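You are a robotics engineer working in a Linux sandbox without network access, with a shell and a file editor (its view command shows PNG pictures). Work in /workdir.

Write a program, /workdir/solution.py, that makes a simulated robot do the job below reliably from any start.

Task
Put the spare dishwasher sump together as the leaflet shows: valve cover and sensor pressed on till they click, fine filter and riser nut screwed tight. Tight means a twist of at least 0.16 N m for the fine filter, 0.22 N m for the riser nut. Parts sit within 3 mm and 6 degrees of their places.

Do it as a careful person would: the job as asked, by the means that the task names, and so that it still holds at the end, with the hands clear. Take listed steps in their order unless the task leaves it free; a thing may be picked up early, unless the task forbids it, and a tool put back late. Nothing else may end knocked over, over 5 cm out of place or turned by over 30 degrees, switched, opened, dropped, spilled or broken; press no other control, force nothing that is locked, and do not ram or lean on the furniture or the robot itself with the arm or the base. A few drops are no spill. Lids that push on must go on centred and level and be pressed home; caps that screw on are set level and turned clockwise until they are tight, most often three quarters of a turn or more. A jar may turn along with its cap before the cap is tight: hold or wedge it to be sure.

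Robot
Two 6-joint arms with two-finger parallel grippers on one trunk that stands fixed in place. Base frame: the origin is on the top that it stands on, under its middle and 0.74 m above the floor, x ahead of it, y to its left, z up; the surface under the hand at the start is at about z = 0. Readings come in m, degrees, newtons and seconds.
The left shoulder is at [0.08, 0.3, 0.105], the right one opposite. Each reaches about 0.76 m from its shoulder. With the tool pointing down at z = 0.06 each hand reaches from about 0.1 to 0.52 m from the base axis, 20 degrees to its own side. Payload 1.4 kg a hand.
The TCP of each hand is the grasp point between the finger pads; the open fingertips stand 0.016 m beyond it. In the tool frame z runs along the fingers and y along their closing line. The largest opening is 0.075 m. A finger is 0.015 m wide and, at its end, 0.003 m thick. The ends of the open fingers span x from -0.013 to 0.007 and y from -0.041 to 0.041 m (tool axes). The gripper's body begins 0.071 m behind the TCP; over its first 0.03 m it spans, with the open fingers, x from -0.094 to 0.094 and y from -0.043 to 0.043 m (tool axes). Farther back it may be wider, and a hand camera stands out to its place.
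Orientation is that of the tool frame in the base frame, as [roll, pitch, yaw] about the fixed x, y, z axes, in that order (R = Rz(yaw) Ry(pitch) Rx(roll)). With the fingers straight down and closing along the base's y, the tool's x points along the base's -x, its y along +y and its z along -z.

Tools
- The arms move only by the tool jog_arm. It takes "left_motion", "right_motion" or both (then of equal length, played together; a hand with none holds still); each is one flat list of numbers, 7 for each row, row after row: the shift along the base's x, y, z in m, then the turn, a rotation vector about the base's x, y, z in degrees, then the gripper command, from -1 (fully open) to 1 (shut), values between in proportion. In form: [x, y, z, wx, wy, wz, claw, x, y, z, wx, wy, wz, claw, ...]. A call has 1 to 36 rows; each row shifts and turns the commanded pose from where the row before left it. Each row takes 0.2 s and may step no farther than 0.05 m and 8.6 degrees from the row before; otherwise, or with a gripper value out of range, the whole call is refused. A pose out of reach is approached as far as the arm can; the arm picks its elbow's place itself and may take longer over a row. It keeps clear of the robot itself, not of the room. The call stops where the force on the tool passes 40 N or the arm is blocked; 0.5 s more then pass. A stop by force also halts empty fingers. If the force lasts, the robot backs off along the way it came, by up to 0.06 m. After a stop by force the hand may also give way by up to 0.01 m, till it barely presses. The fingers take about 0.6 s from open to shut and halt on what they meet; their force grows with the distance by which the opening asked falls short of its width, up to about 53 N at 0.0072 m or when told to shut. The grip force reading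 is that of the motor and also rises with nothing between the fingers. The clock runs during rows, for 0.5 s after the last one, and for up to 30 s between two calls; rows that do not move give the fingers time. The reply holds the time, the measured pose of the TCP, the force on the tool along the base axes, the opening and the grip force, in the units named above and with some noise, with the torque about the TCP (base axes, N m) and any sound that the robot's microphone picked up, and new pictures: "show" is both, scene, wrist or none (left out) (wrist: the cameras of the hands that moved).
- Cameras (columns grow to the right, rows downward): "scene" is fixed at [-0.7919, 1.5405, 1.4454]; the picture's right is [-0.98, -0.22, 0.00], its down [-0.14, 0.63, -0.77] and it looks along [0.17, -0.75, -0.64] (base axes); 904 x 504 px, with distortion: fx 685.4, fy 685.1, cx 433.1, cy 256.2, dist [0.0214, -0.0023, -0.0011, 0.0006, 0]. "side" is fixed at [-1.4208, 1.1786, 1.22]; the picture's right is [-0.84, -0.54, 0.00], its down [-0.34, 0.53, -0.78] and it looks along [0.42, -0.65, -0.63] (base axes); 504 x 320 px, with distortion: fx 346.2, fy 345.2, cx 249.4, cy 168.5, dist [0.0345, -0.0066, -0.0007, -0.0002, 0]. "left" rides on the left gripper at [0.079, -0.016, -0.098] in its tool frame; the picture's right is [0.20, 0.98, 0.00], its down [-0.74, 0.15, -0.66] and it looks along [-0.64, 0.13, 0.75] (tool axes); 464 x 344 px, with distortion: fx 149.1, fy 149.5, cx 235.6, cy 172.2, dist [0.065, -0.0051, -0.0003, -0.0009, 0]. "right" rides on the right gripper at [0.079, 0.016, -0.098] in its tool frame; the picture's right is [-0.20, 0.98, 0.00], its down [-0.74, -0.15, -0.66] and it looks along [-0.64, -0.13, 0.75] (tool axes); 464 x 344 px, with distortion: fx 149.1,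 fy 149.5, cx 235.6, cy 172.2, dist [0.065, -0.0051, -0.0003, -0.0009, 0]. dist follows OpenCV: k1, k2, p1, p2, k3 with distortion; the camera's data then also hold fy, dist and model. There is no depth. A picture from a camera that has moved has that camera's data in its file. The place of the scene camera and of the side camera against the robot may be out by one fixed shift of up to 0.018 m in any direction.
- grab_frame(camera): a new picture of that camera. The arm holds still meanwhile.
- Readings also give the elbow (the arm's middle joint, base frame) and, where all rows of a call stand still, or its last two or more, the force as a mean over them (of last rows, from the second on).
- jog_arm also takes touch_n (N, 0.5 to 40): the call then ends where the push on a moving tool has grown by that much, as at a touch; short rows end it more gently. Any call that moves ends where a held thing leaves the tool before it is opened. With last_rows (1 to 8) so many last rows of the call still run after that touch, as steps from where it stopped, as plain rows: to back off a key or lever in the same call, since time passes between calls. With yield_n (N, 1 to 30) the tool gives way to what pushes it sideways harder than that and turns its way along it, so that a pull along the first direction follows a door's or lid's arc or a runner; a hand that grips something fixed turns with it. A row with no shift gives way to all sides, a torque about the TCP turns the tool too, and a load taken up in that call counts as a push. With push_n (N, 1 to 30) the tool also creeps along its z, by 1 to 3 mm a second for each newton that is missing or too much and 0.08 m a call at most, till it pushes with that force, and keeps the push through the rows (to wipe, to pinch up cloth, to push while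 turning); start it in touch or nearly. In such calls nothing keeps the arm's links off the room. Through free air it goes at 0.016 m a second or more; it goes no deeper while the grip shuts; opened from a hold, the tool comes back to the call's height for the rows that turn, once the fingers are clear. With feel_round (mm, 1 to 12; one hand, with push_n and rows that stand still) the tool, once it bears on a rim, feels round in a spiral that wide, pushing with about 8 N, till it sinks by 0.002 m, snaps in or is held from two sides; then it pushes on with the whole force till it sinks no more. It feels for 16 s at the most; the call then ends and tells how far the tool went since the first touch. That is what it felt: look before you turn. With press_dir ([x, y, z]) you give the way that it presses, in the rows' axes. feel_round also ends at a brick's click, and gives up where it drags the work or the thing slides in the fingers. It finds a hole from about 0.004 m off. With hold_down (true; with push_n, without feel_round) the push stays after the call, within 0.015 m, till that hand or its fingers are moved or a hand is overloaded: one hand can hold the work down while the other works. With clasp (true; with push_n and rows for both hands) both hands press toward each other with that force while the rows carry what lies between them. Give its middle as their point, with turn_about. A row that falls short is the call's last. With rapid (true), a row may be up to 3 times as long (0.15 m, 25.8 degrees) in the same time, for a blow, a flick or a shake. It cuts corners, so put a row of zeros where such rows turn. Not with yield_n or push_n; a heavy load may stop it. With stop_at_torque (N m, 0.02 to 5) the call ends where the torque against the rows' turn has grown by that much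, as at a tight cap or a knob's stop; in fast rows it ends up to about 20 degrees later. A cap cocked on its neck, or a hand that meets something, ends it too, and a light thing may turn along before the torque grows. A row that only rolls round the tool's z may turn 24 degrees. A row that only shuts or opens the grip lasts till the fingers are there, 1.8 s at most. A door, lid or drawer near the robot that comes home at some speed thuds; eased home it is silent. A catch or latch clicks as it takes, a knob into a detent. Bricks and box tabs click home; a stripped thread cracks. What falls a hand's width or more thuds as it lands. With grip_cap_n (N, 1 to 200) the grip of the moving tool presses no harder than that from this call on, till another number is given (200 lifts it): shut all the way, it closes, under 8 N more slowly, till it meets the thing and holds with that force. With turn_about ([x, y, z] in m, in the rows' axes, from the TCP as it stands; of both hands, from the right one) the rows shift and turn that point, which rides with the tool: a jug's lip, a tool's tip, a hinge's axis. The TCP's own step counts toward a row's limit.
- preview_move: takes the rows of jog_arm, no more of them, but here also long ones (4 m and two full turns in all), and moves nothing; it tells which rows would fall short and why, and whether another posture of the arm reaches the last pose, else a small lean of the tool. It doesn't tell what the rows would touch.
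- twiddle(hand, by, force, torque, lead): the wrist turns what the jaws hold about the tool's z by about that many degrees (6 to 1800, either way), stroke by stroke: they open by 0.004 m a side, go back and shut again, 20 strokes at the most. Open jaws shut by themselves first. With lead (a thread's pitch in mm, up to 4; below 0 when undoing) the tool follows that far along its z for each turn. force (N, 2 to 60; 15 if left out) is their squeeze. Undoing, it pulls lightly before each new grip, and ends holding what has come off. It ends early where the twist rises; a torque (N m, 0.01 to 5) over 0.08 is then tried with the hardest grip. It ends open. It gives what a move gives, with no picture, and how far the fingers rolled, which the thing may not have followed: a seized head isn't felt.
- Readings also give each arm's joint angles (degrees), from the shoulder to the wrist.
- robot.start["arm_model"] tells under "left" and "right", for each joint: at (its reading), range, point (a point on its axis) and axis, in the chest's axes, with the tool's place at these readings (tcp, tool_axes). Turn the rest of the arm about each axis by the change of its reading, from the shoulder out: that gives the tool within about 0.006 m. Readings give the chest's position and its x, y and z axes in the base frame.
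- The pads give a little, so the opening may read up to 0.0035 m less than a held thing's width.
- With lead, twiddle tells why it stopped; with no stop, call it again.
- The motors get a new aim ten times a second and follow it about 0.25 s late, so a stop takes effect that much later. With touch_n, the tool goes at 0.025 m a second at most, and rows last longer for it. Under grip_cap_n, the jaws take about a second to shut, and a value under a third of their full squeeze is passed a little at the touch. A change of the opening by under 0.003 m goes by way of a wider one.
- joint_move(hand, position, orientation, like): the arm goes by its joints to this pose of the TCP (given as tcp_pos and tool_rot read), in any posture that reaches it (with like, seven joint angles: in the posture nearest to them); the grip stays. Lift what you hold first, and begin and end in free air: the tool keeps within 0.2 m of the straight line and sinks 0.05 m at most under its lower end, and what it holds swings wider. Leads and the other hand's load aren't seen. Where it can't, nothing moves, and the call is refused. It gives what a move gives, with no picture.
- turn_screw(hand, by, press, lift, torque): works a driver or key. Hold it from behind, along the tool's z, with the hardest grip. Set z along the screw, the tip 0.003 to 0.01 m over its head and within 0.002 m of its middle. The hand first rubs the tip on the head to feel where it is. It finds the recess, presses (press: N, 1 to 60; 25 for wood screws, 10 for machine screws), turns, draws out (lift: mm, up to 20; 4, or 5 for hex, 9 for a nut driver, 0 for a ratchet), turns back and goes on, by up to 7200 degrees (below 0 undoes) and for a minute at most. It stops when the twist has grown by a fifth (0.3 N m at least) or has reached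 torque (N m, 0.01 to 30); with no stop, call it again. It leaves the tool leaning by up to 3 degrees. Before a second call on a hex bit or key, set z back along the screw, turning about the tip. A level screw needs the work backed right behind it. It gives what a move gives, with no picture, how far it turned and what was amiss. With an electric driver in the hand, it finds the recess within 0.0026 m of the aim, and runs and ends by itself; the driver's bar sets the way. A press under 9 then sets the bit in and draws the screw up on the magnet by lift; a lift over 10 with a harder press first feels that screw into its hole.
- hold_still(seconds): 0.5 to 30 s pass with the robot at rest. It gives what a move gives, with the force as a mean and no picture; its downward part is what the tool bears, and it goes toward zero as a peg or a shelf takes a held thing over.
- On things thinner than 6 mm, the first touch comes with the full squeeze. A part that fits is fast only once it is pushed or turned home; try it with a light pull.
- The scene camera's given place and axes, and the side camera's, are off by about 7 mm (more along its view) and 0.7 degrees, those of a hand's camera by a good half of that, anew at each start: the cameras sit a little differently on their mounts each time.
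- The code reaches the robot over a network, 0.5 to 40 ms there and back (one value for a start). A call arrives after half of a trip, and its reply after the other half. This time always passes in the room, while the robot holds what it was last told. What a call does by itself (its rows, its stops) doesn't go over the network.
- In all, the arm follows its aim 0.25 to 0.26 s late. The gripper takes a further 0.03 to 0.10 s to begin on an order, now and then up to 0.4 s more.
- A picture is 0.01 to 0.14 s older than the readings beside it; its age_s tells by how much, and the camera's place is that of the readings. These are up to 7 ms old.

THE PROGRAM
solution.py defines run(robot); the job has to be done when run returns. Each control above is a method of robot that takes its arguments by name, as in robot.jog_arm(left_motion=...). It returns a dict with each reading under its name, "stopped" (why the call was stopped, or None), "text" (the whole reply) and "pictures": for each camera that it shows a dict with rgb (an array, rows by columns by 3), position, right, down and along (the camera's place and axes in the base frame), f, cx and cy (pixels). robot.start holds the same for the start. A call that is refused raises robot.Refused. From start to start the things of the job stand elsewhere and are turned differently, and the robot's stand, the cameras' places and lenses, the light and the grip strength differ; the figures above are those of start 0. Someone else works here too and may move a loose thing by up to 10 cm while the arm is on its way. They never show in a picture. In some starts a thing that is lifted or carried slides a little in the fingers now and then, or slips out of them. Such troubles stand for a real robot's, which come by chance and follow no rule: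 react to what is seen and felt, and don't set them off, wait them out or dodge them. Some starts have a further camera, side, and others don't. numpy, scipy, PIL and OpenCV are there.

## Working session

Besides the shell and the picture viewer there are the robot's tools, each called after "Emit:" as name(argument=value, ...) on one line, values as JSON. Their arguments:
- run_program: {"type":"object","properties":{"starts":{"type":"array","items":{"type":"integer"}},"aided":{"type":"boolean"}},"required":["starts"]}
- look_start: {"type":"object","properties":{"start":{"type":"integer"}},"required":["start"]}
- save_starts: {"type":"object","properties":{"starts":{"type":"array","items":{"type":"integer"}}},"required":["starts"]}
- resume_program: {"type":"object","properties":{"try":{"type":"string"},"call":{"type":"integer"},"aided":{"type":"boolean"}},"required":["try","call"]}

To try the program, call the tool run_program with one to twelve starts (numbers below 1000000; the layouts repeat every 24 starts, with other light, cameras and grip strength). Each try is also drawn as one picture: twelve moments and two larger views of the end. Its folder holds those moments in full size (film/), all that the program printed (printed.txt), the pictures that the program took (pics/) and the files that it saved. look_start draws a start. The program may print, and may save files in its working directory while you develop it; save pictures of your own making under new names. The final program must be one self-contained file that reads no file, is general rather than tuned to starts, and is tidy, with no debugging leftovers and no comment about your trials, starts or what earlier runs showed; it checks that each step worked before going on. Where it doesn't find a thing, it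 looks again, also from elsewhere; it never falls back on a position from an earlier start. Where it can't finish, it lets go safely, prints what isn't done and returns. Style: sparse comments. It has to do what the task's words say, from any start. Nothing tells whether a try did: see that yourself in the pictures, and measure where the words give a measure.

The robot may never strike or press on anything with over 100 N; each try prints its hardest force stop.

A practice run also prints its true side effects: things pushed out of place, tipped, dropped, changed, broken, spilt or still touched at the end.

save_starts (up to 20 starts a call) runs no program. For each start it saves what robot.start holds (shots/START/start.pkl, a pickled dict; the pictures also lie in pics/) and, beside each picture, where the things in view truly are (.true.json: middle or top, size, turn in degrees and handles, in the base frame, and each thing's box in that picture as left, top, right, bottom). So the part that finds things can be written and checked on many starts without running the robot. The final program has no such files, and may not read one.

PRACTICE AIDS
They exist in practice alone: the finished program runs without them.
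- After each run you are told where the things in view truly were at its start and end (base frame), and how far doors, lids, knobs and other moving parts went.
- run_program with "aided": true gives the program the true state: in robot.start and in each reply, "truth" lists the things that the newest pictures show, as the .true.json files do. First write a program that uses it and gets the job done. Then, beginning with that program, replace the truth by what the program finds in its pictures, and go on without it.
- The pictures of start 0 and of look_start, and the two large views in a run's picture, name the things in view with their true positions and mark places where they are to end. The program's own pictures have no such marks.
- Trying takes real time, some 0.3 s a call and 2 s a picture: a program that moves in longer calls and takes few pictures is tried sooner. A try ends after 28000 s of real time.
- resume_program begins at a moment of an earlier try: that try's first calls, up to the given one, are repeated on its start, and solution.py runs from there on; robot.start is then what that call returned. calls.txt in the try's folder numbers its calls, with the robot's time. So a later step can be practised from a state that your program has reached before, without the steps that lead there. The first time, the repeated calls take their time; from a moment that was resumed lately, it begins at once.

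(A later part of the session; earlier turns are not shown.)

```bash
cd /workdir && cat src/40_robot.py src/50_scene.py
```

```text
OPEN = 0.075
CRUISE = 0.135
CLUTTER = Solid((-100, 1000), (-1000, 1000), (0, 68))
DETOURS = np.random.default_rng(0).normal(0, [0.25, 0.3, 0.3, 0.3, 0.15, 0.7], (40, 6)) * np.linspace(0, 1.3, 40)[:, None]


class Arm(Linkage):
    def __init__(self, start, side):
        super().__init__(start, side)
        self.opening, self.held, self.load, self.stance = OPEN, None, None, None
        self.note(start)

    def note(self, reply):
        self.q, self.width = self.angles(reply), reply[self.side + "_grip_width"]
        self.force = np.array(reply[self.side + "_contact_force"])
        self.torque = np.array(reply[self.side + "_wrist_torque"])

    @property
    def pose(self):
        return self.true(self.q)

    def line(self, goal, q=None):
        """Joint angles along the straight way to this pose."""
        q = self.q if q is None else q
        start = self.true(q)
        way = offset(start, goal)
        path = [q]
        for share in np.linspace(0, 1, 2 + int(max(norm(way[:3]) / 0.012, norm(way[3:]) / 0.15)))[1:]:
            q, found = self.reach(nudged(start, share * way), q)
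            if not found:
                break
            path.append(q)

    def pace(self, path, speed):
        """How many rows it takes up to each point of the path."""
        poses = self.chain(path)[0]
        steps = offset(poses[:-1], poses[1:])
        effort = np.maximum(norm(steps[:, :3], axis=1) / (0.2 * speed), norm(steps[:, 3:], axis=1) / rad(7.5))
        return np.r_[0, np.cumsum(effort + 1e-6)]

    def rows(self, path, speed, count=None):
        path = np.vstack([self.q, path])
        pace = self.pace(path, speed)
        count = count or int(pace[-1]) + 1
        steps = np.minimum(1, 0.3 + 0.35 * np.minimum(np.arange(count + 2), np.arange(count + 2)[::-1]))
        steps = steps if count > 2 else np.ones(count)
        at = np.r_[0, np.cumsum(steps)] * pace[-1] / steps.sum()
        return self.steps(np.transpose([np.interp(at, pace, joint) for joint in path.T]))

    def steps(self, path):
        """One row from each of these postures to the next."""
        poses = self.chain(path)[0]
        moves = offset(poses[:-1], poses[1:])
        return np.c_[moves[:, :3], deg(moves[:, 3:]), np.full(len(moves), 1 - 2 * self.opening / OPEN)]

    def still(self, count=1):
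        return np.tile([0, 0, 0, 0, 0, 0, 1 - 2 * self.opening / OPEN], (count, 1))


class Rig:
    """The two arms: moves that keep clear of what is known to stand about, and pictures."""

    def __init__(self, robot):
        self.robot, self.reply, self.heard = robot, robot.start, ""
        self.arms = [Arm(robot.start, side) for side in ("left", "right")]
        self.furniture = [drum(45, (0, 900))] + [Solid((20, 100), (-105, 105), (0, 8)).at(frame(arm.foot * [0, 1, 0]))
                                                 for arm in self.arms]

    def other(self, arm):
        return self.arms[arm is self.arms[0]]

    def jog(self, motions, **options):
        for first in range(0, max(map(len, motions.values())), 36):
            calls = {arm.side + "_motion": rows[first:first + 36].ravel().tolist() for arm, rows in motions.items()}
            self.reply = self.robot.jog_arm(**calls, **options)
            self.heard += self.reply.get("heard") or ""
            for arm in self.arms:
                arm.note(self.reply)
            if self.reply["stopped"] and not options: note('STOP', self.reply["stopped"])
            if self.reply["stopped"]:
                break
        return self.reply["stopped"]

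    def follow(self, arm, path, speed=0.2, **options):
        return self.jog({arm: arm.rows(path, speed)}, **options)

    def glide(self, arm, goal, speed=0.06, **options):
        return self.follow(arm, arm.line(goal), speed, **options)

    def wiggle(self, arm, offsets, **options):
        """Takes the tool through these offsets from where it is, a row each."""
        poses = np.array([arm.pose] + [nudged(arm.pose, x) for x in offsets])
        return self.jog({arm: arm.steps(arm.solve(poses, arm.q)[0])}, **options)

    def settle(self, arm, goal):
        """Edges the tool on until the soft joints have brought it to the goal."""
        for _ in range(4):
            miss = offset(arm.pose, goal)
            if norm(miss[:2]) < 0.0007 and abs(miss[2]) < 0.001 and norm(miss[3:]) < 0.01 or arm.force[2] > 4:
                break
            self.glide(arm, goal)

    def lower(self, arm, goal):
        """Takes the tool down to the goal or onto what it meets; the joints' friction alone does not end it."""
        for _ in range(4):
            height = arm.pose[2, 3]
            if not self.glide(arm, goal, touch_n=7) or height - arm.pose[2, 3] < 0.0008:
                break
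        return offset(goal, arm.pose)[2]

    def rise(self, arm, height):
        return self.glide(arm, frame(UP * height) @ arm.pose, 0.08)

    def spread(self, arm, opening):
        arm.opening = min(opening, OPEN)
        self.jog({arm: arm.still(2)})

    def squeeze(self, arm, force):
        arm.opening = 0.0
        self.jog({arm: arm.still(2)}, grip_cap_n=force)

    def snap(self, *arms):
        self.jog({arm: arm.still() for arm in arms}, show="wrist")
        return [View(arm, self.arms, self.reply) for arm in arms]

    def obstacles(self):
        return self.furniture

    def gaps(self, arm, q, solids, width=None, load=None):
        """How far each bit of the arm stays from these solids, and from the robot's own bases and links."""
        middles, radii = arm.body(q, arm.width if width is None else width, load)
        hand = middles[..., 10:, :]
        bases = [drum(55, (0, 150)).at(frame(a.foot)) for a in self.arms]
        own = norm(hand[..., :15, None, :] - middles[..., None, :5, :], axis=-1).min(-1) - radii[10:25] - 0.04
        return np.concatenate([gap(solids + bases, hand) - radii[10:], own,
                               gap(solids, middles[..., 2:10, :]) - radii[2:10]], -1)

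    def room(self, arm, q, solids):
        other = self.other(arm)
        (middles, radii), (balls, sizes) = arm.body(q, arm.width), other.body(other.q, other.width)
        apart = norm(middles[..., :25, None, :] - balls[:25], axis=-1) - radii[:25, None] - sizes[:25] - 0.01
        return np.minimum(self.gaps(arm, q, solids, load=arm.load).min(-1), apart.min((-1, -2)))

    def route(self, arm, goal):
        """Joint angles from here to the goal: straight if that is free, else up, across and down."""
        straight, solids = np.linspace(arm.q, goal, 12), self.obstacles()
        room = self.room(arm, straight, solids)
        if np.abs(goal - arm.q).max() < 0.12 and room.min() > min(0.01, room[0], room[-1]) - 0.001:
            return straight
        best, enough = (-1, None), np.clip(min(room[0], room[-1]) - 0.002, 0.006, 0.012)
        fading = np.clip(np.linspace(1.2, -4, 28), 0, 1)
        heights = 0, CRUISE - 0.03, CRUISE, CRUISE + 0.03, CRUISE + 0.07
        for bends, height in [*product([DETOURS[:1]], heights), *product([DETOURS], heights[2:])]:
            up, down = (arm.line(frame(UP * max(0, height - T[2, 3])) @ T, q) for q in (arm.q, goal) for T in [arm.true(q)])
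            vias = np.clip((up[-1] + down[-1]) / 2 + bends, *(arm.limits + rad([3, -3])).T)
            across = np.hstack([np.linspace(a, b, 14, axis=1) for a, b in ((up[-1], vias), (vias, down[-1]))])
            room, over = self.room(arm, across, solids), self.gaps(arm, across, [CLUTTER], load=arm.load).min(-1)
            room = (room + np.maximum(0.004 - room[0, [0, -1]], 0) @ [fading, fading[::-1]]).min(1)
            merit = np.minimum(room, 0.015) + 0.3 * np.minimum(over, 0.012).mean(1) - 0.003 * norm(bends, axis=1)
            i = np.argmax(merit - 2 * (room < 0.002))
            if room[i] >= 0.002 and merit[i] > best[0]:
                best = merit[i], np.vstack([up, across[i], down[::-1]])
            if min(room[i], over[i].min()) > enough:
                return np.vstack([up, across[i], down[::-1]])
        if best[1] is None:
            raise NoWay(f"the {arm.side} arm finds no free way")
        return best[1]

    def travel(self, arm, goal):
        if self.follow(arm, self.route(arm, goal), 0.2 if arm.load is None else 0.13):
            raise Trouble(f"the {arm.side} arm met something on its way")

    def park(self, arm):
        spots = np.array([hand_pose(arm.foot + [0.17 * np.cos(a), 0.17 * np.sin(a), 0.2], a, 0.4)
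                          for a in arm.sign * rad([30, 15, 0, -15, -30])])
        q, found = arm.reach(spots)
        goal = q[np.argmax(np.minimum(self.room(arm, q, self.obstacles()), 0.03) - ~found)]
        if np.abs(goal - arm.q).max() > 0.05:
            self.travel(arm, goal)

    def claim(self, arm, goal):
        """Takes the arm there, after the other has made way."""
        self.park(self.other(arm))
        self.travel(arm, goal)

    def viewpoints(self, point, count=2, height=0.125, screens=()):
        """Free postures from which the point shows well, from sides as different as can be."""
        options = []
        for arm in self.arms:
            goals = np.array([hand_pose((*point[:2] + ahead * np.array([np.cos(yaw), np.sin(yaw)]), height), yaw)
                              for yaw in rad(np.arange(0, 360, 20)) for ahead in (0.05, 0.0, -0.06, -0.13)])
            q, found = arm.reach(goals)
            found &= self.gaps(arm, q, self.obstacles(), OPEN).min(-1) > 0.016
            for angles, camera in zip(q[found], arm.true(q[found]) @ arm.mount):
                sight = point - camera[:3, 3]
                x, y, z = sight @ camera[:3, :3]
                if z > 0 and abs(x) < z and -0.9 * z < y < -0.15 * z:
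                    blocked = hidden(screens, point[None], camera[:3, 3], 0.003)[0]
                    options.append([norm(sight) + 0.1 * norm(camera[:2, 2]) + 0.2 * blocked, unit(sight), arm, angles])
        chosen = []
        while options and len(chosen) < count:
            options.sort(key=lambda option: -option[0])
            _, sight, arm, angles = options.pop()
            chosen.append((arm, angles))
            for option in options:
                option[0] += 0.1 * max(0, 1 - norm(option[1] - sight) / 0.6)
        return chosen
# Poses of the left hand (place, yaw, pitch, roll) that show the bench and bend every joint; the right one mirrors them.
SURVEY = [((0.3, 0.21, 0.135), -20, 0, 0), ((0.31, 0.2, 0.135), 70, 0, 0), ((0.22, 0.19, 0.15), 55, 0, 0),
          ((0.21, 0.225, 0.13), -10, 0, -28), ((0.25, 0.17, 0.17), -35, 28, 0), ((0.2, 0.2, 0.125), -35, 0, 28),
          ((0.18, 0.15, 0.105), -55, 0, 0), ((0.22, 0.19, 0.15), -135, 0, 0), ((0.3, 0.2, 0.135), -110, -25, 0)]
TABLE = Solid((-2000, 2000), (-2000, 2000), (-100, 0))
ON_TABLE = [0.004, 0.004, 0.0007, 0.003, 0.003, 0.03]


class Scene(Rig):
    """What stands where on the bench, as the hand cameras have seen it."""

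    def __init__(self, robot):
        super().__init__(robot)
        self.parts = parts()
        self.plate = self.parts[4]
        self.sump, self.walls, self.cloths, self.trays = None, [], [], {}
        self.views = [View(arm, self.arms, robot.start) for arm in self.arms]

    def things(self, *but):
        solids = [] if self.sump is None else SUMP.at(self.sump)
        for shape, pose in [*self.trays.items()] + [(p.shape, p.pose) for p in self.parts if p not in but]:
            solids += [] if pose is None else shape.at(pose)
        return solids

    def obstacles(self, *but):
        return self.furniture + self.walls + self.cloths + self.things(*but) + [TABLE]

    def screens(self, point, *but):
        return nearby(self.things(*but) + self.cloths, point, 0.15)

    def tour(self, stops):
        """Takes a picture from each of these postures that can be reached."""
        views = []
        for arm in self.arms[::-1]:
            postures = [q for owner, q in stops if owner is arm]
            while postures:
                q = postures.pop(int(np.argmin([np.abs(q - arm.q).max() for q in postures])))
                with suppress(NoWay):
                    self.claim(arm, q)
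                    views += self.snap(arm)
        return views

    def sweep(self):
        x, y = self.sump[:2, 3]
        places = (-0.16, -0.36), (0.06, -0.33), (-0.15, -0.15), (0.08, -0.15), (0, 0), (-0.1, 0.25), (0.06, 0.25)
        return self.tour([stop for dx, dy in places for stop in self.viewpoints(np.array([x + dx, y + dy, 0.01]))])

    def survey(self):
        for (x, y, z), yaw, pitch, roll in SURVEY:
            goals = {a: hand_pose((x, a.sign * y, z), *rad([a.sign * yaw, pitch, a.sign * roll])) for a in self.arms}
            paths = {arm: np.linspace(arm.q, arm.reach(goal)[0], 20) for arm, goal in goals.items()}
            count = max(int(arm.pace(path, 0.2)[-1]) + 1 for arm, path in paths.items())
            if self.jog({arm: arm.rows(path, 0.2, count) for arm, path in paths.items()}):
                raise Trouble("an arm met something while looking round")
            self.views += self.snap(*self.arms)
        calibrate(self.arms, self.views, True)
        self.sump = fit(SUMP, search(SUMP, self.views), self.views[4:], ON_TABLE).pose
        self.walls = [walls(self.views, self.things())]
        self.views += self.sweep()
        calibrate(self.arms, self.views, False)
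        self.chart(self.views)
        if any(part.pose is None for part in self.parts):
            self.take_stock(self.sweep())

    def chart(self, views):
        """Places everything that these views show."""
        self.sump = fit(SUMP, self.sump, closest(views, self.sump[:3, 3] + 0.05 * UP, count=10), ON_TABLE).pose
        self.trays = {shape: tray(views, paint) for paint, shape in TRAYS}
        self.walls, self.cloths = [walls(views, self.things())], [cloth(views, paint) for paint in CLOTHS.values()]
        self.take_stock(views)

    def take_stock(self, views):
        """Looks in these views for the loose parts that are missing, or no longer where they were."""
        for part in sorted(self.parts, key=lambda part: -part.shape.radius):
            if not part.done and (part.pose is None or self.gone(part, views)):
                self.spot(part, views)
                if part.pose is not None and self.gone(part, views):
                    part.pose = None

    def gone(self, part, views):
        """Whether the last of these views that shows the part's place well shows nothing of it there."""
        screens, skin = self.screens(part.middle, part), carry(part.pose, part.shape.skin)
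        clear = [view for view in views if norm(view.eye - part.middle) < 0.35 and view.shows(skin, screens).mean() > 0.7]
        return bool(clear) and part is not self.plate and painted(part, part.pose, clear[-1:], screens) < 0.1

    def find_sump(self):
        """Looks where the sump is now; what is fitted goes with it."""
        fitted = [part for part in self.parts if part.done]
        screens = [solid for part in fitted for solid in part.shape.at(part.pose)]
        views = self.tour(self.viewpoints(self.sump[:3, 3] + 0.05 * UP, height=0.14))
        seen = fit(SUMP, self.sump, views, ON_TABLE, screens=screens)
        if seen.share < 0.5:
            views += self.sweep()
            pose = search(SUMP, views)
            pose = flat(pose[:3, 3], heading(self.sump) + wrap(heading(pose) - heading(self.sump), np.pi))
            seen = fit(SUMP, pose, closest(views, pose[:3, 3] + 0.05 * UP, count=10), ON_TABLE)
        note('find_sump', round(seen.share, 2), 1000 * offset(self.sump, seen.pose))
        for part in fitted:
            part.pose = seen.pose @ inv(self.sump) @ part.pose
        self.sump = seen.pose

    def find(self, part, point):
        """Looks for the part round this point, then all over the bench."""
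        part.pose, place = None, carry(self.sump @ part.home, UP * part.shape.height / 2)
        views = self.tour(self.viewpoints(point, 3, screens=self.screens(point)))
        self.take_stock(views)
        if part.pose is None and part is not self.plate and norm((point - place)[:2]) < 0.05:
            with suppress(Trouble):
                self.perch(part, closest(views, place, count=1), 0.72)
        if any(other.pose is None for other in self.parts):
            self.take_stock(views + self.sweep())
        note('find', part.name, None if part.pose is None else (1000 * part.middle, part.tilt))
        if part.pose is None:
            raise Trouble(f"the {part.name} is nowhere to be seen")

    def sump_in(self, views, screens=()):
        """Where the sump is as the hand that took these views sees it."""
        screens = [*screens] + [solid for part in self.parts if part.pose is not None for solid in part.shape.at(part.pose)]
        seen = fit(SUMP, self.sump, views, ON_TABLE, (4, 2, 1.5), screens)
        note('sump', round(seen.share, 2), 1000 * offset(self.sump, seen.pose))
        if seen.share < 0.4:
            raise Trouble("the sump is not where it was")
        return seen.pose

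    def perch(self, part, views, least=0.45):
        """Sets how high and how level the part sits at its place."""
        sump = self.sump_in(views)
        home, screens = sump @ part.home, self.screens(sump[:3, 3], part)
        fits = [fit(part.shape, frame(UP * z) @ home, views, [0.0007, 0.0007, 0.002] + [0.015 + 4 * z] * 3, (4, 2, 1.5), screens)
                for z in np.arange(0, part.entry - part.home[2, 3], 0.003)[:11]]
        seen = max(fits, key=lambda seen: seen.share - 10 * seen.pose[2, 3])
        note('place', part.name, round(seen.share, 2), 1000 * offset(home, seen.pose), tru(self, part.name),
             part is self.plate or round(painted(part, seen.pose, views, screens), 2))
        if seen.share < least or part is not self.plate and painted(part, seen.pose, views, screens) < 0.45:
            raise Trouble("it is not at its place")
        part.pose = self.sump @ inv(sump) @ seen.pose

    def floor(self, P):
        """The height of what a thing at these points would rest on."""
        heights = [0 * P[..., 0]]
        for shape, pose in [*self.trays.items(), (SUMP, self.sump), (self.plate.shape, self.plate.pose)]:
            if pose is not None:
                base = shape.solids[0].at(pose)
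                heights.append(base.top * (base.gap(P * [1, 1, 0] + UP * base.pose[2, 3]) < 0.0005))
        return np.max(heights, 0)

    def rested(self, part, pose):
        """The pose put flat on the table or tray, if it is nearly so."""
        lowest = carry(pose, part.shape.skin)[:, 2].min()
        floor, tilt = self.floor(pose[:3, 3]), np.arccos(np.clip(pose[2, 2], -1, 1))
        if abs(wrap(tilt, np.pi)) < 0.15 and part is not self.plate:
            pose = nudged(pose, np.r_[0, 0, 0, cross(pose[:3, 2], UP) * np.sign(pose[2, 2])])
            lowest = carry(pose, part.shape.skin)[:, 2].min()
        return frame(UP * (floor - lowest)) @ pose if lowest < floor + 0.0035 and part is not self.plate else pose

    def spot(self, part, views):
        """Sets the part's pose from these views, or to None."""
        part.pose, best = None, 0.45
        if part is self.plate:
            for pose in (search(part.shape, views, height) for height in (0.016, 0.072)):
                screens = self.screens(pose[:3, 3])
                found = fit(part.shape, pose, closest(views, pose[:3, 3] + 0.02 * UP, screens, 8),
                            [0.005, 0.005, 0.006, 0.06, 0.06, 0.04], (6, 4, 2, 1.5), screens)
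                if found.share > 0.55:
                    part.pose = found.pose
                    break
            return
        grid, known = lattice(*BENCH, 0.003), self.walls + [drum(60, (0, 900)), Solid((-900, 0), (-900, 900), (0, 900))]
        grid[..., 2] = self.floor(grid)
        known += [heap for paint, heap in zip(CLOTHS, self.cloths) if paint is part.paint]
        if part.paint[0] == PLAIN[0]:
            known += self.things() + [Solid((-62, 62), (-92, 92), (0, 200)).at(self.sump)]
            known += [Solid((-200, 60), (-60, 60), (0, 200)).at(frame(arm.foot)) for arm in self.arms]
            known += [] if self.plate.pose is None else [Solid((-57, 57), (-87, 87), (-30, 90)).at(self.plate.pose)]
        for lift, leeway in ((0, 0.001), (0.01, 0.005), (0.025, 0.006)):
            for point in blobs(part, views, grid + UP * lift, known):
                screens = self.screens(point, part)
                near = closest(views, point + UP * part.shape.height, screens)
                found = stance(part, point, near, screens, leeway)
                free = gap(known, carry(found.pose, UP * part.shape.height / 2)) > 0.004
                note('spot', part.name, lift, 1000 * point, round(found.share, 2), round(painted(part, found.pose, near, screens), 2), found.pose[2, 2])
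                if found.share - 4 * lift > best and free and painted(part, found.pose, near, screens) > 0.35:
                    part.pose, best = self.rested(part, found.pose), found.share - 4 * lift
                if best > 0.52:
                    return
```

```bash
cd /workdir && cat src/70_job.py exp_common.py exp_run.py
```

```text
PITCH = 0.003
RAISED = np.eye(6)[2]


class Job(Handler):
    """Puts the parts in their places and makes them fast."""

    def peck(self, arm, rim):
        """Dips the held part at this pose on a rim, and round it, till it goes in."""
        hand = rim @ inv(arm.held)
        self.glide(arm, frame(UP * 0.004) @ hand)
        self.settle(arm, frame(UP * 0.004) @ hand)
        depth = offset(arm.pose, hand)[2] - 0.005
        moves = np.outer([0.4 * depth, 0.75 * depth, depth], RAISED)
        spiral = [0.0003 * np.sqrt(k) * np.array([np.cos(2.4 * k), np.sin(2.4 * k), 0, 0, 0, 0]) for k in range(45)]
        for here, there in zip(spiral, spiral[1:]):
            self.wiggle(arm, moves)
            miss = offset(arm.pose @ arm.held, rim)
            note('peck', 1000 * miss, arm.force)
            deeper = 0.003 * (0.0008 < miss[2] < 0.0028)
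            if deeper:
                self.wiggle(arm, [-deeper * RAISED])
                note('more', 1000 * offset(arm.pose @ arm.held, rim), arm.force)
            if offset(arm.pose @ arm.held, rim)[2] > 0.0028:
                return
            aside = 0.7 * (miss + here) * (1 - RAISED) + there - here
            moves = aside + np.outer(deeper + np.array([0.006, 0.01, 0.01, 0.006, 0.003, 0]), RAISED)
        raise Trouble("it does not go in")

    def put_in(self, part, way):
        arm, goal = way.arm, inv(self.sump) @ way.hand @ inv(way.hold)

        def at(height, sump):
            return sump @ frame(UP * (height - goal[2, 3])) @ goal

        self.claim(arm, arm.reach(at(part.entry + 0.008, self.sump) @ inv(arm.held), way.q)[0])
        views = self.snap(arm)
        self.inspect(arm, part, views)
        sump = self.sump_in(views, part.shape.at(arm.pose @ arm.held))
        for rim in part.rims:
            self.peck(arm, at(rim, sump))
        hand = sump @ goal @ inv(arm.held)
        draw = (sump @ goal)[:3, :3] @ part.draw * [1, 1, 0]
        if not part.clicks:
            self.settle(arm, frame(UP * 0.007 - 0.4 * draw) @ hand)
            self.lower(arm, frame(-UP * 0.001 - 0.4 * draw) @ hand)
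            note('in', 1000 * offset(hand, arm.pose), arm.force)
        if draw.any():
            self.glide(arm, frame(-UP * 0.0005 + draw) @ hand)
            note('draw', 1000 * offset(hand, arm.pose), arm.force)
        self.release(arm, part)
        self.rise(arm, 0.03)
        self.perch(part, self.snap(arm))

    def press(self, part, force):
        """Presses the part with the fingertips, and tells whether they got down to where its top belongs."""
        ring = part is self.parts[0]
        homes, width = part.spins(self.sump @ part.home), 0.024 if ring else part.width / 3
        tips, rise = hand_pose(UP * (part.shape.height + TIP)), part.pose[2, 3] - homes[0, 2, 3] + 0.008 + 0.005 * ring
        askew = 20 * ring * np.abs(homes[:, :3, 0] @ part.pose[:3, 2])
        way = min(self.ways(part, homes, tips[None], rise, askew, width), key=lambda way: way.cost)
        arm, above = way.arm, frame(UP * rise) @ way.hand
        if way.cost == np.inf:
            raise Trouble(f"no hand can press the {part.name}")
        arm.opening = width
        self.claim(arm, arm.reach(above, way.q)[0])
        self.settle(arm, above)
        home = self.lower(arm, way.hand) < 0.003
        if force:
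            self.jog({arm: arm.still(5)}, push_n=force)
        note('press', 1000 * offset(way.hand, arm.pose), arm.force, self.heard)
        self.glide(arm, frame(UP * 0.025) @ above)
        self.perch(part, self.snap(arm))
        return home

    def arc(self, part):
        """The arm, and the longest clockwise row of postures, that can turn the part in its place."""
        holds = np.array([flat((0, 0, 0), -yaw) for yaw in rad(np.arange(0, 360, 10))]) @ part.holds([0])[0]
        ways, runs = self.ways(part, (self.sump @ part.home)[None], holds), []
        for ring in (ways[:len(holds)], ways[len(holds):]):
            for first in range(len(ring)):
                run = []
                for way in (ring + ring)[first:first + 13]:
                    if way.cost > 3 or run and np.abs(way.q - run[-1].q).max() > 0.6:
                        break
                    run.append(way)
                runs.append(run)
        return max(runs, key=lambda run: len(run) - sum(way.cost for way in run) / 4)

    def screw(self, part):
        """Turns the part clockwise, stroke by stroke, till a fresh grip meets the torque at once."""
        arc = self.arc(part)
        if len(arc) < 4:
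            raise Trouble(f"no hand can turn the {part.name}")
        arm, hands, path = arc[0].arm, np.array([way.hand for way in arc]), np.array([way.q for way in arc])
        level, total, firm = self.lack(part)[2], 0.0, False
        arm.opening = part.width + PLAY
        self.claim(arm, arm.reach(frame(UP * (level + 0.022)) @ hands[0], path[0])[0])
        while total < 6:
            start = frame(UP * (max(level - 0.002, 0) + 0.002)) @ hands
            path = arm.solve(start, path)[0]
            if total == 0 and self.lower(arm, start[0]) > 0.005:
                raise Trouble("the fingers do not get round it")
            self.settle(arm, start[0])
            self.grasp(arm, 60)
            rows = arm.rows(path, 0.2, int(2.5 * len(path)) - 2)
            rows[:, 2] -= 0.002 / len(rows)
            w = arm.width
            stop = self.jog({arm: rows}, stop_at_torque=part.torque + 0.08) or ""
            turned = wrap(hand_yaw(hands[0]) - hand_yaw(arm.pose)) / (2 * np.pi)
            note('stroke', w, round(360 * turned), 1000 * offset(start[0], arm.pose)[:3], arm.force, 100 * arm.torque, stop[:40], self.heard)
            self.spread(arm, part.width + PLAY)
            level, total = level - PITCH * turned, total + max(turned, 0.1)
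            if "torque" in stop and firm and turned < 0.06:
                break
            firm = "torque" in stop
            self.follow(arm, path[int(np.argmin(np.abs(path - arm.q).max(1)))::-1])
        self.rise(arm, 0.03)
        self.perch(part, self.snap(arm))
        return total < 6

    def lack(self, part):
        """How far the part is shifted, raised and tilted from its place."""
        place = inv(self.sump @ part.home) @ part.pose
        return np.r_[place[:3, 3], np.arccos(np.clip(place[2, 2], -1, 1))]

    def seated(self, part):
        x, y, rise, tilt = self.lack(part)
        level = tilt < 33 * part.leeway or isinstance(part.shape, Ball)
        return np.hypot(x, y) < 0.0028 and -0.003 < rise < part.leeway and level

    def engaged(self, part):
        x, y, rise, tilt = self.lack(part)
        highest = part.entry - part.home[2, 3] - 0.002
        return np.hypot(x, y) < 0.008 and -0.004 < rise < highest and tilt < (0.13 if part.torque else 0.6)

    def fasten(self, part):
        """Makes the part fast in its place, and tells whether it now sits as it should."""
        if part.torque:
            return self.screw(part) and self.seated(part)
        if part.clicks:
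            for force in (12, 17, 24):
                self.press(part, force)
                if "snap" in self.heard or not self.engaged(part):
                    break
        elif part is self.parts[0]:
            return any(self.engaged(part) and self.press(part, 0) and self.seated(part) for _ in range(3))
        return self.seated(part)

    def advance(self, part):
        """Takes the next step with the part, and tells whether it is fitted."""
        if self.seated(part) or self.engaged(part):
            if self.fasten(part):
                return True
            if part.torque:
                raise Trouble("it does not screw home")
        plan, self.heard = None if self.covered(part) else self.plan(part), ""
        if plan is None:
            self.extract(part)
        elif self.pick(part, plan[0]):
            _, put, final = plan
            self.inspect(put.arm, part, self.snap(put.arm))
            (self.put_in if final else self.set_down)(part, put)
        return False

    def let_go(self, part):
        """Empties both hands and lifts them; tells where the part was last."""
        point = self.sump[:3, 3] if part.pose is None else part.middle
        for arm in self.arms:
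            if arm.held is not None:
                self.jog({arm: arm.still(4)})
                point = arm.pose[:3, 3]
                if arm.width > 0.002:
                    self.lay_aside(arm, part)
                    return None
                arm.held = arm.load = None
            if arm.opening == 0:
                self.spread(arm, arm.width + 0.009)
        return point

    def recover(self, part):
        point = self.let_go(part)
        self.find_sump()
        if point is not None:
            self.find(part, point)

    def install(self, part):
        troubles, astray = 0, part.pose is None
        for _ in range(20):
            try:
                if astray:
                    self.recover(part)
                astray, part.done = False, self.advance(part)
            except Trouble as trouble:
                print(f"{part.name}: {trouble}")
                note('TROUBLE', part.name, trouble)
                troubles, astray = troubles + 1, True
            if part.done:
                return
            if troubles > 5:
                break
        self.let_go(part)
        raise Trouble(f"the {part.name} could not be fitted")


def run(robot):
    job = Job(robot)
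    try:
        job.survey()
        for part in job.parts:
            job.install(part)
    except (Trouble, robot.Refused) as trouble:
        print(f"Stopped: {trouble}")
    for arm in job.arms:
        try:
            job.park(arm)
        except (Trouble, robot.Refused) as trouble:
            print(f"The {arm.side} arm is not parked: {trouble}")
    left = [part.name for part in job.parts if not part.done]
    print("Not done: " + ", ".join(left) if left else "The sump is assembled.")
import pickle,io,os,traceback,time
np.set_printoptions(precision=1,suppress=True,linewidth=170)
SPY=[None]
def note(*a):
    s=SPY[0]; line=' '.join([str(s.base+len(s.log)-1)]+[('%.4g'%x if isinstance(x,float) else str(x)) for x in a]); s.notes.append(line)
class Spy:
    """records every call and reply"""
    def __init__(s,robot): s._r=robot; s.start=robot.start; s.Refused=robot.Refused; s.log=[robot.start]; s.calls=[None]; s.notes=[]; s.base=0; SPY[0]=s
    def __getattr__(s,name):
        def call(**k):
            r=getattr(s._r,name)(**k); s.log.append(r); s.calls.append((name,k)); [note('STOP',l) for l in r['text'].split('\n') if 'leant' in l]; return r
        return call
    def save(s):
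        pickle.dump(s.log,open('log.pkl','wb')); pickle.dump(s.calls,open('calls.pkl','wb')); open('base.txt','w').write(str(s.base)); open('notes.txt','w').write('\n'.join(s.notes)+'\n')
def keep(S):
    d=dict(S.__dict__); d['views']=[]; d['reply']=None; n=SPY[0].base+len(SPY[0].log)-1
    d['arms']=[a.__dict__ for a in S.arms]; d['parts']=[{k:v for k,v in p.__dict__.items() if k in ('pose','done')} for p in S.parts]; d.pop('plate')
    for k in ('walls','cloths'): d[k]=[h.__dict__ for h in d[k]]
    d['trays']=list(S.trays.values()); d.pop('furniture'); d.pop('robot'); d.pop('survey',0); d.pop('install',0)
    pickle.dump(d,open('state_%d.pkl'%n,'wb')); note('KEEP')
def back(cls,robot,path):
    d=pickle.load(open(path,'rb')); S=cls.__new__(cls); S.__dict__.update(d); S.robot=robot
    def make(c,x): o=c.__new__(c); o.__dict__.update(x); return o
    S.arms=[make(Arm,{'stance':np.eye(3),**x}) for x in d['arms']]; S.parts=parts(); S.plate=S.parts[4]
    for p,x in zip(S.parts,d['parts']): p.__dict__.update(x)
    S.walls,S.cloths=[[make(Heap,x) for x in d[k]] for k in ('walls','cloths')]; S.trays={t:T for (p,t),T in zip(TRAYS,d['trays'])}
    S.furniture=[drum(45,(0,900))]+[Solid((20,100),(-105,105),(0,8)).at(frame(a.foot*[0,1,0])) for a in S.arms]
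    if robot is not None:
        robot.base=int(path.split('_')[-1][:-4]); S.reply=robot.start
        for a in S.arms: a.note(robot.start)
    return S
def sound(S): return S.reply.get('heard')

def tru(S,name):
    for t in S.reply.get('truth',[]):
        if t['name']==name: return {k:t[k] for k in t if k in ('centre','top','tilt','turn','size')}
def extra(S): return [l for l in S.reply['text'].split('\n') if not l.startswith(('left_','right_','t:','chest','truth'))][:6]
def slid(S,arm,part,pose):
    for t in S.reply.get('truth',[]):
        if t['name']==part.name: return (1000*(np.array(t['centre'])-carry(pose,UP*part.shape.height/2))).round(1),t['tilt']
_run,_advance,_recover,_Job=run,Job.advance,Job.recover,Job
def _adv(S,part):
    keep(S); return _advance(S,part)
def _rec(S,part):
    keep(S); return _recover(S,part)
Job.advance,Job.recover=_adv,_rec
RESUME=None
def run(robot):
    global Job
    robot=Spy(robot); t0=time.time()
    try:
        if RESUME:
            S=back(_Job,robot,RESUME); S.survey=lambda: None; inst=S.install; S.install=lambda p: p.done or inst(p); Job=lambda r: S
        _run(robot)
    except Exception: print(traceback.format_exc())
    finally: note('END',round(time.time()-t0),round(time.process_time())); robot.save()
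```

```bash
cd /workdir && cat src/15_shapes.py src/20_view.py src/35_fit.py
```

```text
class Solid:
    """A box, or an upright drum, between these bounds (mm) of a frame."""

    def __init__(self, xs, ys, zs, drum=False, pose=np.eye(4)):
        bounds = np.array([xs, ys, zs], float) / 1000
        self.pose, self.half, self.drum = pose @ frame(bounds.mean(1)), np.ptp(bounds, axis=1) / 2, drum

    def at(self, pose):
        moved = copy(self)
        moved.pose = pose @ self.pose
        return moved

    @property
    def top(self):
        return self.pose[2, 3] + np.abs(self.pose[2, :3]) @ self.half

    def skin(self):
        """Points along the top and bottom edges."""
        around = np.array([(np.cos(a), np.sin(a)) for a in np.arange(16) * np.pi / 8])
        if not self.drum:
            around /= np.abs(around).max(1, keepdims=True)
        return carry(self.pose, np.array([(*p, z) for p in around for z in (-1, 1)]) * self.half)

    def gap(self, P):
        x, y, z = np.moveaxis(np.abs((P - self.pose[:3, 3]) @ self.pose[:3, :3]), -1, 0)
        x, y = (np.hypot(x, y) - self.half[0],) * 2 if self.drum else (x - self.half[0], y - self.half[1])
        z = z - self.half[2]
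        outside = np.maximum(x, 0) ** 2 + np.maximum(z, 0) ** 2 + (0 if self.drum else np.maximum(y, 0) ** 2)
        return np.sqrt(outside) + np.minimum(np.maximum(np.maximum(x, y), z), 0)

    def blocks(self, P, eye, inset=0.0):
        """Whether the lines from these points to the eye pass through, deeper than the inset."""
        P, way, half = (P - self.pose[:3, 3]) @ self.pose[:3, :3], (eye - P) @ self.pose[:3, :3] + 1e-12, self.half - inset
        enter, leave = np.sort((np.array([[-half], [half]]) - P) / way, axis=0)
        if self.drum:
            a, b, c = ((u[:, :2] * v[:, :2]).sum(1, keepdims=True) for u, v in ((way, way), (P, way), (P, P)))
            root = np.sqrt(np.maximum(b * b - a * (c - half[0] ** 2), 0))
            enter[:, :2], leave[:, :2] = (-b - root) / a, (-b + root) / a
        return np.maximum(enter.max(1), 0) < np.minimum(leave.min(1), 1)


class Heap:
    """What rises to this height from the marked cells of the bench."""

    def __init__(self, marked, step, height):
        outside, inside = (cv2.distanceTransform(m.astype(np.uint8), cv2.DIST_L2, 5) for m in (~marked, marked))
        self.away, self.step, self.height = np.clip((outside - inside) * step, -1, 1), step, height

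    def gap(self, P):
        i, j = np.moveaxis(np.round((P[..., :2] - BENCH[0]) / self.step).astype(int), -1, 0)
        away = self.away[np.clip(i, 0, len(self.away) - 1), np.clip(j, 0, self.away.shape[1] - 1)]
        return np.maximum(away, P[..., 2] - self.height)

    def blocks(self, P, eye, inset=0.0):
        share = (0.65 * self.height - P[:, 2:]) / (eye[2] - P[:, 2:])
        return (share[:, 0] > 0) & (self.gap(P + share * (eye - P)) < -inset)


def drum(radius, zs, x=0, y=0):
    return Solid((x - radius, x + radius), (y - radius, y + radius), zs, True)


def fence(outer, inner, zs):
    (a, b), (c, d) = outer, inner
    return [Solid(xs, ys, zs) for xs, ys in (((c, a), (-b, b)), ((-a, -c), (-b, b)),
                                             ((-a, a), (d, b)), ((-a, a), (-b, -d)))]


def nearby(solids, point, reach):
    return [solid for solid in solids if solid.gap(point) < reach]


def gap(solids, P):
    return reduce(np.minimum, (solid.gap(P) for solid in solids), np.full(P.shape[:-1], 1.0))


def hidden(solids, P, eye, lead=0.0, inset=0.0):
    """Which points the solids hide, leaving out the first stretch of the way to the eye."""
    P = P + lead * unit(eye - P)
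    return reduce(np.logical_or, (solid.blocks(P, eye, inset) for solid in solids), np.zeros(len(P), bool))


# An edge is a row: point, direction, and the colour that grows to its left as seen (zeros for any change).
BRIGHT, ANY = np.full(3, 1 / 3), np.zeros(3)


def edges_along(corners, spacing, colour=BRIGHT):
    rows = []
    for a, b in zip(np.array(corners[:-1], float), np.array(corners[1:], float)):
        for t in np.linspace(0.12, 0.88, int(norm(b - a) / spacing) + 2):
            rows.append(np.r_[(a + t * (b - a)) / 1000, unit(b - a), colour])
    return np.array(rows)


def circle(radius, z, colour, x=0, y=0):
    n = int(18 + 1.2 * radius)
    c, s = np.cos(np.arange(n) * 2 * np.pi / n), np.sin(np.arange(n) * 2 * np.pi / n)
    return np.c_[(radius * np.c_[c, s, 0 * c] + [x, y, z]) / 1000, -s, c, 0 * c, np.tile(colour, (n, 1))]


def oblong(a, b, z, colour, x=0, y=0, spacing=12):
    turn = [(1, -1), (1, 1), (-1, 1), (-1, -1), (1, -1)]
    return edges_along([(x + i * a, y + j * b, z) for i, j in turn], spacing, colour)


class Shape:
    """What a thing fills and which edges it shows, in its own frame."""

    def __init__(self, solids, lines=()):
        self.solids = solids
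        self.lines = np.vstack([np.zeros((0, 9)), *lines])
        self.height = max(solid.top for solid in solids)
        self.radius = max(solid.half[:2].max() for solid in solids)
        self.skin = np.vstack([solid.skin() for solid in solids])

    def at(self, pose):
        return [solid.at(pose) for solid in self.solids]

    def outline(self, eye):
        return self.lines[:0]

    def edges(self, eye):
        rows = np.vstack([self.lines, self.outline(eye)])
        return rows[~hidden(self.solids, rows[:, :3], eye, 0.002, 0.0002)]


class Turned(Shape):
    """A stack of drums, each (radius, bottom, top) in mm."""

    def __init__(self, steps, colour, lines=(), extras=()):
        super().__init__([drum(r, zs) for r, *zs in steps] + list(extras), lines)
        self.steps, self.colour = np.array(steps, float), colour
        self.rims = np.vstack([circle(r, z, colour) for r, *zs in steps for z in zs])

    def outline(self, eye):
        rows = [self.rims]
        for (r, low, high), way in product(self.steps, (-1, 1)):
            a = np.arctan2(eye[1], eye[0]) + way * np.arccos(min(1, r / 1000 / norm(eye[:2])))
            rows.append(edges_along([(r * np.cos(a), r * np.sin(a), z) for z in (low, high)], 5, self.colour))
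        rows = np.vstack(rows)
        aside = 0.0004 * unit(cross(eye - rows[:, :3], rows[:, 3:6]))
        left, right = (hidden(self.solids[:len(self.steps)], rows[:, :3] + a, eye, -0.1) for a in (aside, -aside))
        side = left * 1 - right
        rows[:, 3:6] *= side[:, None]
        return rows[side != 0]


class Ball(Turned):
    def edges(self, eye):
        middle = UP * self.radius
        R = Rotation.align_vectors([unit(eye - middle)], [UP])[0].as_matrix()
        rows = circle(1000 * self.radius, 0, self.colour)
        return np.c_[middle + rows[:, :3] @ R.T, rows[:, 3:6] @ R.T, rows[:, 6:]]


WELL, RISER, SEAT, SOCKET = (0, 42), (20, -48), (-28, -12), (-30, -58)
SUMP = Shape(
    [Solid((-62, 62), (-92, 92), (0, 39.5)), *fence((62, 92), (54, 82), (0, 61.5)),
     *fence((62, 92), (58, 88), (0, 65.7)), Solid((62, 120), (-55, 65), (0, 56)), Solid((-88, -62), (-64, -36), (0, 36)),
     drum(10, (0, 81), *RISER), drum(17, (0, 52.3), *RISER), drum(11, (0, 49.3), *SEAT), drum(8.4, (0, 47.3), *SOCKET)],
    [circle(26.8, 39.7, -BRIGHT, *WELL), circle(8.9, 49.3, -BRIGHT, *SEAT), circle(11, 49.3, BRIGHT, *SEAT),
     circle(5.45, 47.3, -BRIGHT, *SOCKET), circle(8.4, 47.3, BRIGHT, *SOCKET), circle(7.3, 81.2, -BRIGHT, *RISER),
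     oblong(62, 92, 65.8, BRIGHT), oblong(58.2, 88.1, 65.8, -BRIGHT), oblong(54, 82.1, 61.6, -BRIGHT)])


TIP = 0.016
# A finger's cuts from the tip up (mm): place along the tool, its back edge, its thickness.
FINGER = np.array([(16, -6, 2.5), (8, -11, 4), (0, -17, 5.5), (-13, -29, 8), (-25, -38, 13), (-38, -48, 19),
                   (-50, -66, 25), (-58, -90, 26), (-72, -90, 26)]) / 1000


def finger_cut(cut, width, way, count=2):
    z, back, thick = cut
    return [(x, way * (width / 2 + y), z) for x in np.linspace(back, 0.006, count) for y in (0, thick)]
def camera_pose(picture):
    return frame(picture["position"], mended(np.transpose([picture[k] for k in ("right", "down", "along")])))


class View:
    """A hand camera's picture, with the pose that it was truly taken from."""

    def __init__(self, arm, arms, reply):
        picture = reply["pictures"][arm.side]
        self.arm, self.q, self.width = arm, arm.angles(reply), reply[arm.side + "_grip_width"]
        self.others = [(other, other.angles(reply)) for other in arms if other is not arm]
        self.colours = np.asarray(picture["rgb"], np.float32)
        self.focus = np.array([picture["f"], picture.get("fy", picture["f"])])
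        self.centre = np.array([picture["cx"], picture["cy"]])
        self.dist = np.array(picture.get("dist", np.zeros(5)), float)
        self.slop = np.zeros(6)
        self.update()

    def update(self):
        self.pose = nudged(self.arm.true(self.q) @ self.arm.mount, self.slop)
        self.hand = self.pose @ inv(self.arm.mount)
        self.eye = self.pose[:3, 3]

    def local(self, P):
        return (P - self.eye) @ self.pose[:3, :3]

    def pixels(self, X):
        k1, k2, p1, p2, _ = self.dist
        x, y = (X[..., i] / np.maximum(X[..., 2], 1e-4) for i in (0, 1))
        r2 = np.minimum(x * x + y * y, 7)
        k = 1 + k1 * r2 + k2 * r2 * r2
        return np.stack([x * k + 2 * p1 * x * y + p2 * (r2 + 2 * x * x),
                         y * k + 2 * p2 * x * y + p1 * (r2 + 2 * y * y)], -1) * self.focus + self.centre

    def project(self, P):
        return self.pixels(self.local(np.asarray(P)))

    def shows(self, P, screens=()):
        """Which of these points neither the robot nor these solids hide."""
        uv = self.project(P)
        seen = sample(self.open, uv[None], cv2.INTER_NEAREST, cv2.BORDER_CONSTANT)[0] if len(P) else np.zeros(0)
        return (seen > 0) & (self.local(P)[:, 2] > 0.02) & ~hidden(screens, P, self.eye, 0.003)

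    def pixel_size(self, P):
        """How much of a level surface one pixel covers at these points."""
        X = self.local(P)
        size = X[..., 2] * norm(X, axis=-1) / np.maximum(self.eye[2] - P[..., 2], 1e-3) / self.focus[0]
        return np.where(X[..., 2] > 0.02, size, np.inf)

    @cached_property
    def open(self):
        """The pixels that the robot itself leaves free."""
        free = np.zeros(self.colours.shape[:2], np.uint8)
        free[3:-3, 3:-3] = 1
        hulls = [finger_cut(a, self.width, way) + finger_cut(b, self.width, way)
                 for a, b in zip(FINGER, FINGER[1:]) for way in (-1, 1)]
        for hull in hulls + [list(product((-0.09, 0.008), (-0.06, 0.06), (-0.063, -0.14)))]:
            uv = np.clip(self.project(carry(self.hand, hull)), -500, 1000)
            cv2.fillConvexPoly(free, cv2.convexHull(uv.round().astype(np.int32)), 0)
        balls = [ball for arm, q in self.others for ball in zip(*arm.body(q, 0.075))]
        for middle, radius in balls + list(zip(*self.arm.body(self.q, self.width)))[:5]:
            uv = self.local(middle + max(radius, 0.008) * SPHERE)
            uv = self.pixels(uv[uv[:, 2] > 0.01])
            if len(uv) > 2:
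                cv2.fillConvexPoly(free, cv2.convexHull(np.clip(uv, -500, 1000).astype(np.int32)), 0)
        return cv2.erode(free, np.ones((3, 3), np.uint8))

    @cached_property
    def light(self):
        return np.log(self.colours.mean(-1) + 8)

    @cached_property
    def tints(self):
        logs = np.log(blur(self.colours, 1.0) + 4)
        return logs[..., 0] - logs[..., 1], logs[..., 1] - logs[..., 2]

    def paint(self, hues, depths, lightest=9):
        """The pixels whose hue (degrees) and depth of colour lie in these ranges."""
        depth, hue = cv2.cartToPolar(*self.tints, angleInDegrees=True)
        return (((hue - hues[0]) % 360 <= hues[1] - hues[0]) & (depth >= depths[0]) & (depth < depths[1])
                & (self.light < lightest)).astype(np.float32)

    @cached_property
    def wood(self):
        a, b = self.tints
        brown = (a > 0.25) & (a < 0.95) & (b > 0.12) & (b < 0.9) & (a < 2.2 * b + 0.1) & (b < 1.35 * a)
        return cv2.erode((brown & (self.light > 3.3)).astype(np.uint8), np.ones((5, 5), np.uint8))


def lattice(low, high, step, z=0.0):
    xs, ys = np.arange(low[0], high[0], step), np.arange(low[1], high[1], step)
    return np.stack(np.broadcast_arrays(xs[:, None], ys[None, :], z), -1)
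def trace(view, rows, reach):
    """Where these edges really lie in the picture, their normals there, and how clear they are."""
    uv = view.project(rows[:, :3])
    along = unit(view.project(rows[:, :3] + 1e-4 * rows[:, 3:6]) - uv)
    normal = along[:, ::-1] * [1, -1]
    steps = np.arange(-reach - 0.5, reach + 0.51, 0.5)
    profile = np.mean([sample(view.colours, (uv + a * along)[:, None] + steps[:, None] * normal[:, None],
                              cv2.INTER_CUBIC) for a in (-0.8, 0, 0.8)], 0)
    change = profile[:, 2:] - profile[:, :-2]
    slope = np.where(rows[:, 6:].any(1)[:, None], np.einsum("nsc,nc->ns", change, rows[:, 6:]),
                     norm(change, axis=-1) / 1.7)
    peak = np.clip((slope * np.exp(-0.5 * (steps[1:-1] / reach) ** 2)).argmax(1), 1, len(steps) - 4)
    a, b, c = (slope[np.arange(len(rows)), peak + k] for k in (-1, 0, 1))
    shift = 0.25 * (a - c) / np.minimum(a - 2 * b + c, -1e-6)
    clear = np.clip(b / (profile.mean((1, 2)) + 20) / 0.1, 0, 1) ** 2 * (np.abs(shift) < 0.6)
    return uv + (steps[peak + 1] + np.clip(shift, -0.6, 0.6))[:, None] * normal, normal, clear


def visible_edges(shape, pose, view, screens):
    rows = shape.edges(carry(inv(pose), view.eye))
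    seen = np.c_[carry(pose, rows[:, :3]), rows[:, 3:6] @ pose[:3, :3].T, rows[:, 6:]]
    keep = view.shows(seen[:, :3], screens)
    return rows[keep, :3], seen[keep]


Fit = namedtuple("Fit", "pose share merit")


def fit(shape, pose, views, spread, reaches=(4, 2.5, 1.5), screens=(), about=None):
    """The pose near this one at which the shape's edges meet the pictures'."""
    about = frame(pose[:3, 3]) if about is None else about
    basis, x, start = np.kron(np.eye(2), about[:3, :3]) * spread, np.zeros(6), pose
    basis[:3] += skew(about[:3, 3] - pose[:3, 3]) @ basis[3:]
    for reach in reaches:
        marks = [(view, P, *trace(view, rows, reach)) for view in views
                 for P, rows in [visible_edges(shape, pose, view, screens)] if len(P)]
        if sum(len(mark[1]) for mark in marks) < 8:
            return Fit(pose, 0.0, -np.inf)
        clear = np.concatenate([mark[-1] for mark in marks])
        for softness in (reach / 2, reach / 4, reach / 4):
            miss, J = [], []
            for view, P, target, normal, _ in marks:
                P = carry(pose, P)
                uv = view.project(P)
                slope = ((view.project(P + 1e-5 * np.eye(3)[:, None]) - uv) * normal).sum(-1).T / 1e-5
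                miss.append(((uv - target) * normal).sum(1))
                J.append(np.c_[slope, cross(P - pose[:3, 3], slope)] @ basis)
            miss, J = np.concatenate(miss), np.vstack(J)
            weighted = J.T * clear / (softness ** 2 + miss ** 2) / 2
            x -= np.linalg.solve(weighted @ J + np.eye(6), weighted @ miss + x)
            pose = nudged(start, basis @ x)
    met = (clear > 0.3) & (np.abs(miss) < 0.8)
    return Fit(pose, met.mean(), met.sum() - 0.4 * len(met))


def top_view(views, grid, image=lambda view: view.colours):
    """The median of what the views show at these points, and how many show each."""
    layers = []
    for view in views:
        uv = view.project(grid)
        seen = sample(view.open, uv, cv2.INTER_NEAREST, cv2.BORDER_CONSTANT) & (view.pixel_size(grid) < 0.004)
        if seen.any():
            layer = sample(image(view), uv).reshape(grid.shape[:2] + (-1,))
            layers.append(np.where(seen[..., None], layer, np.float32(np.inf)))
    layers = np.sort(layers, axis=0)
    count = np.isfinite(layers[..., :1]).sum(0)
    middle = np.take_along_axis(layers, np.stack([np.maximum(count - 1, 0) // 2, count // 2]), 0).mean(0)
    return np.where(count > 0, middle, 0), count[..., 0]


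def search(shape, views, height=0.0, step=0.003):
    """The level pose at which the shape's edges stand out most in the top views."""
    levels, scores = np.round(shape.lines[:, 2] / 0.008), 0
    r = int(norm(shape.lines[:, :2], axis=1).max() / step) + 3
    yaws = rad(np.arange(0, 360, 3))
    for level in np.unique(levels):
        rows = shape.lines[levels == level]
        grid = lattice(*BENCH, step, height + rows[:, 2].mean())
        layer = np.log(top_view(views, grid)[0] @ BRIGHT + 20).astype(np.float32)
        slopes = np.dstack([np.tanh(g / 0.1) for g in np.gradient(blur(layer, 0.8))])
        slopes, found = np.pad(slopes, ((r, r), (r, r), (0, 0))), np.zeros((len(yaws),) + layer.shape, np.float32)
        for total, yaw in zip(found, yaws):
            R = rot(UP * yaw)
            places = np.round(rows[:, :3] @ R.T / step).astype(int) + r
            lefts = cross(UP, rows[:, 3:6] @ R.T) * rows[:, 6:].sum(1, keepdims=True)
            kernel = np.zeros((2 * r + 1, 2 * r + 1, 2), np.float32)
            np.add.at(kernel, (places[:, 0], places[:, 1]), lefts[:, :2])
            total += cv2.matchTemplate(slopes, kernel, cv2.TM_CCORR)
        scores = scores + found
    k, i, j = np.unravel_index(scores.argmax(), scores.shape)
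    return flat((*grid[i, j, :2], height), yaws[k])
```

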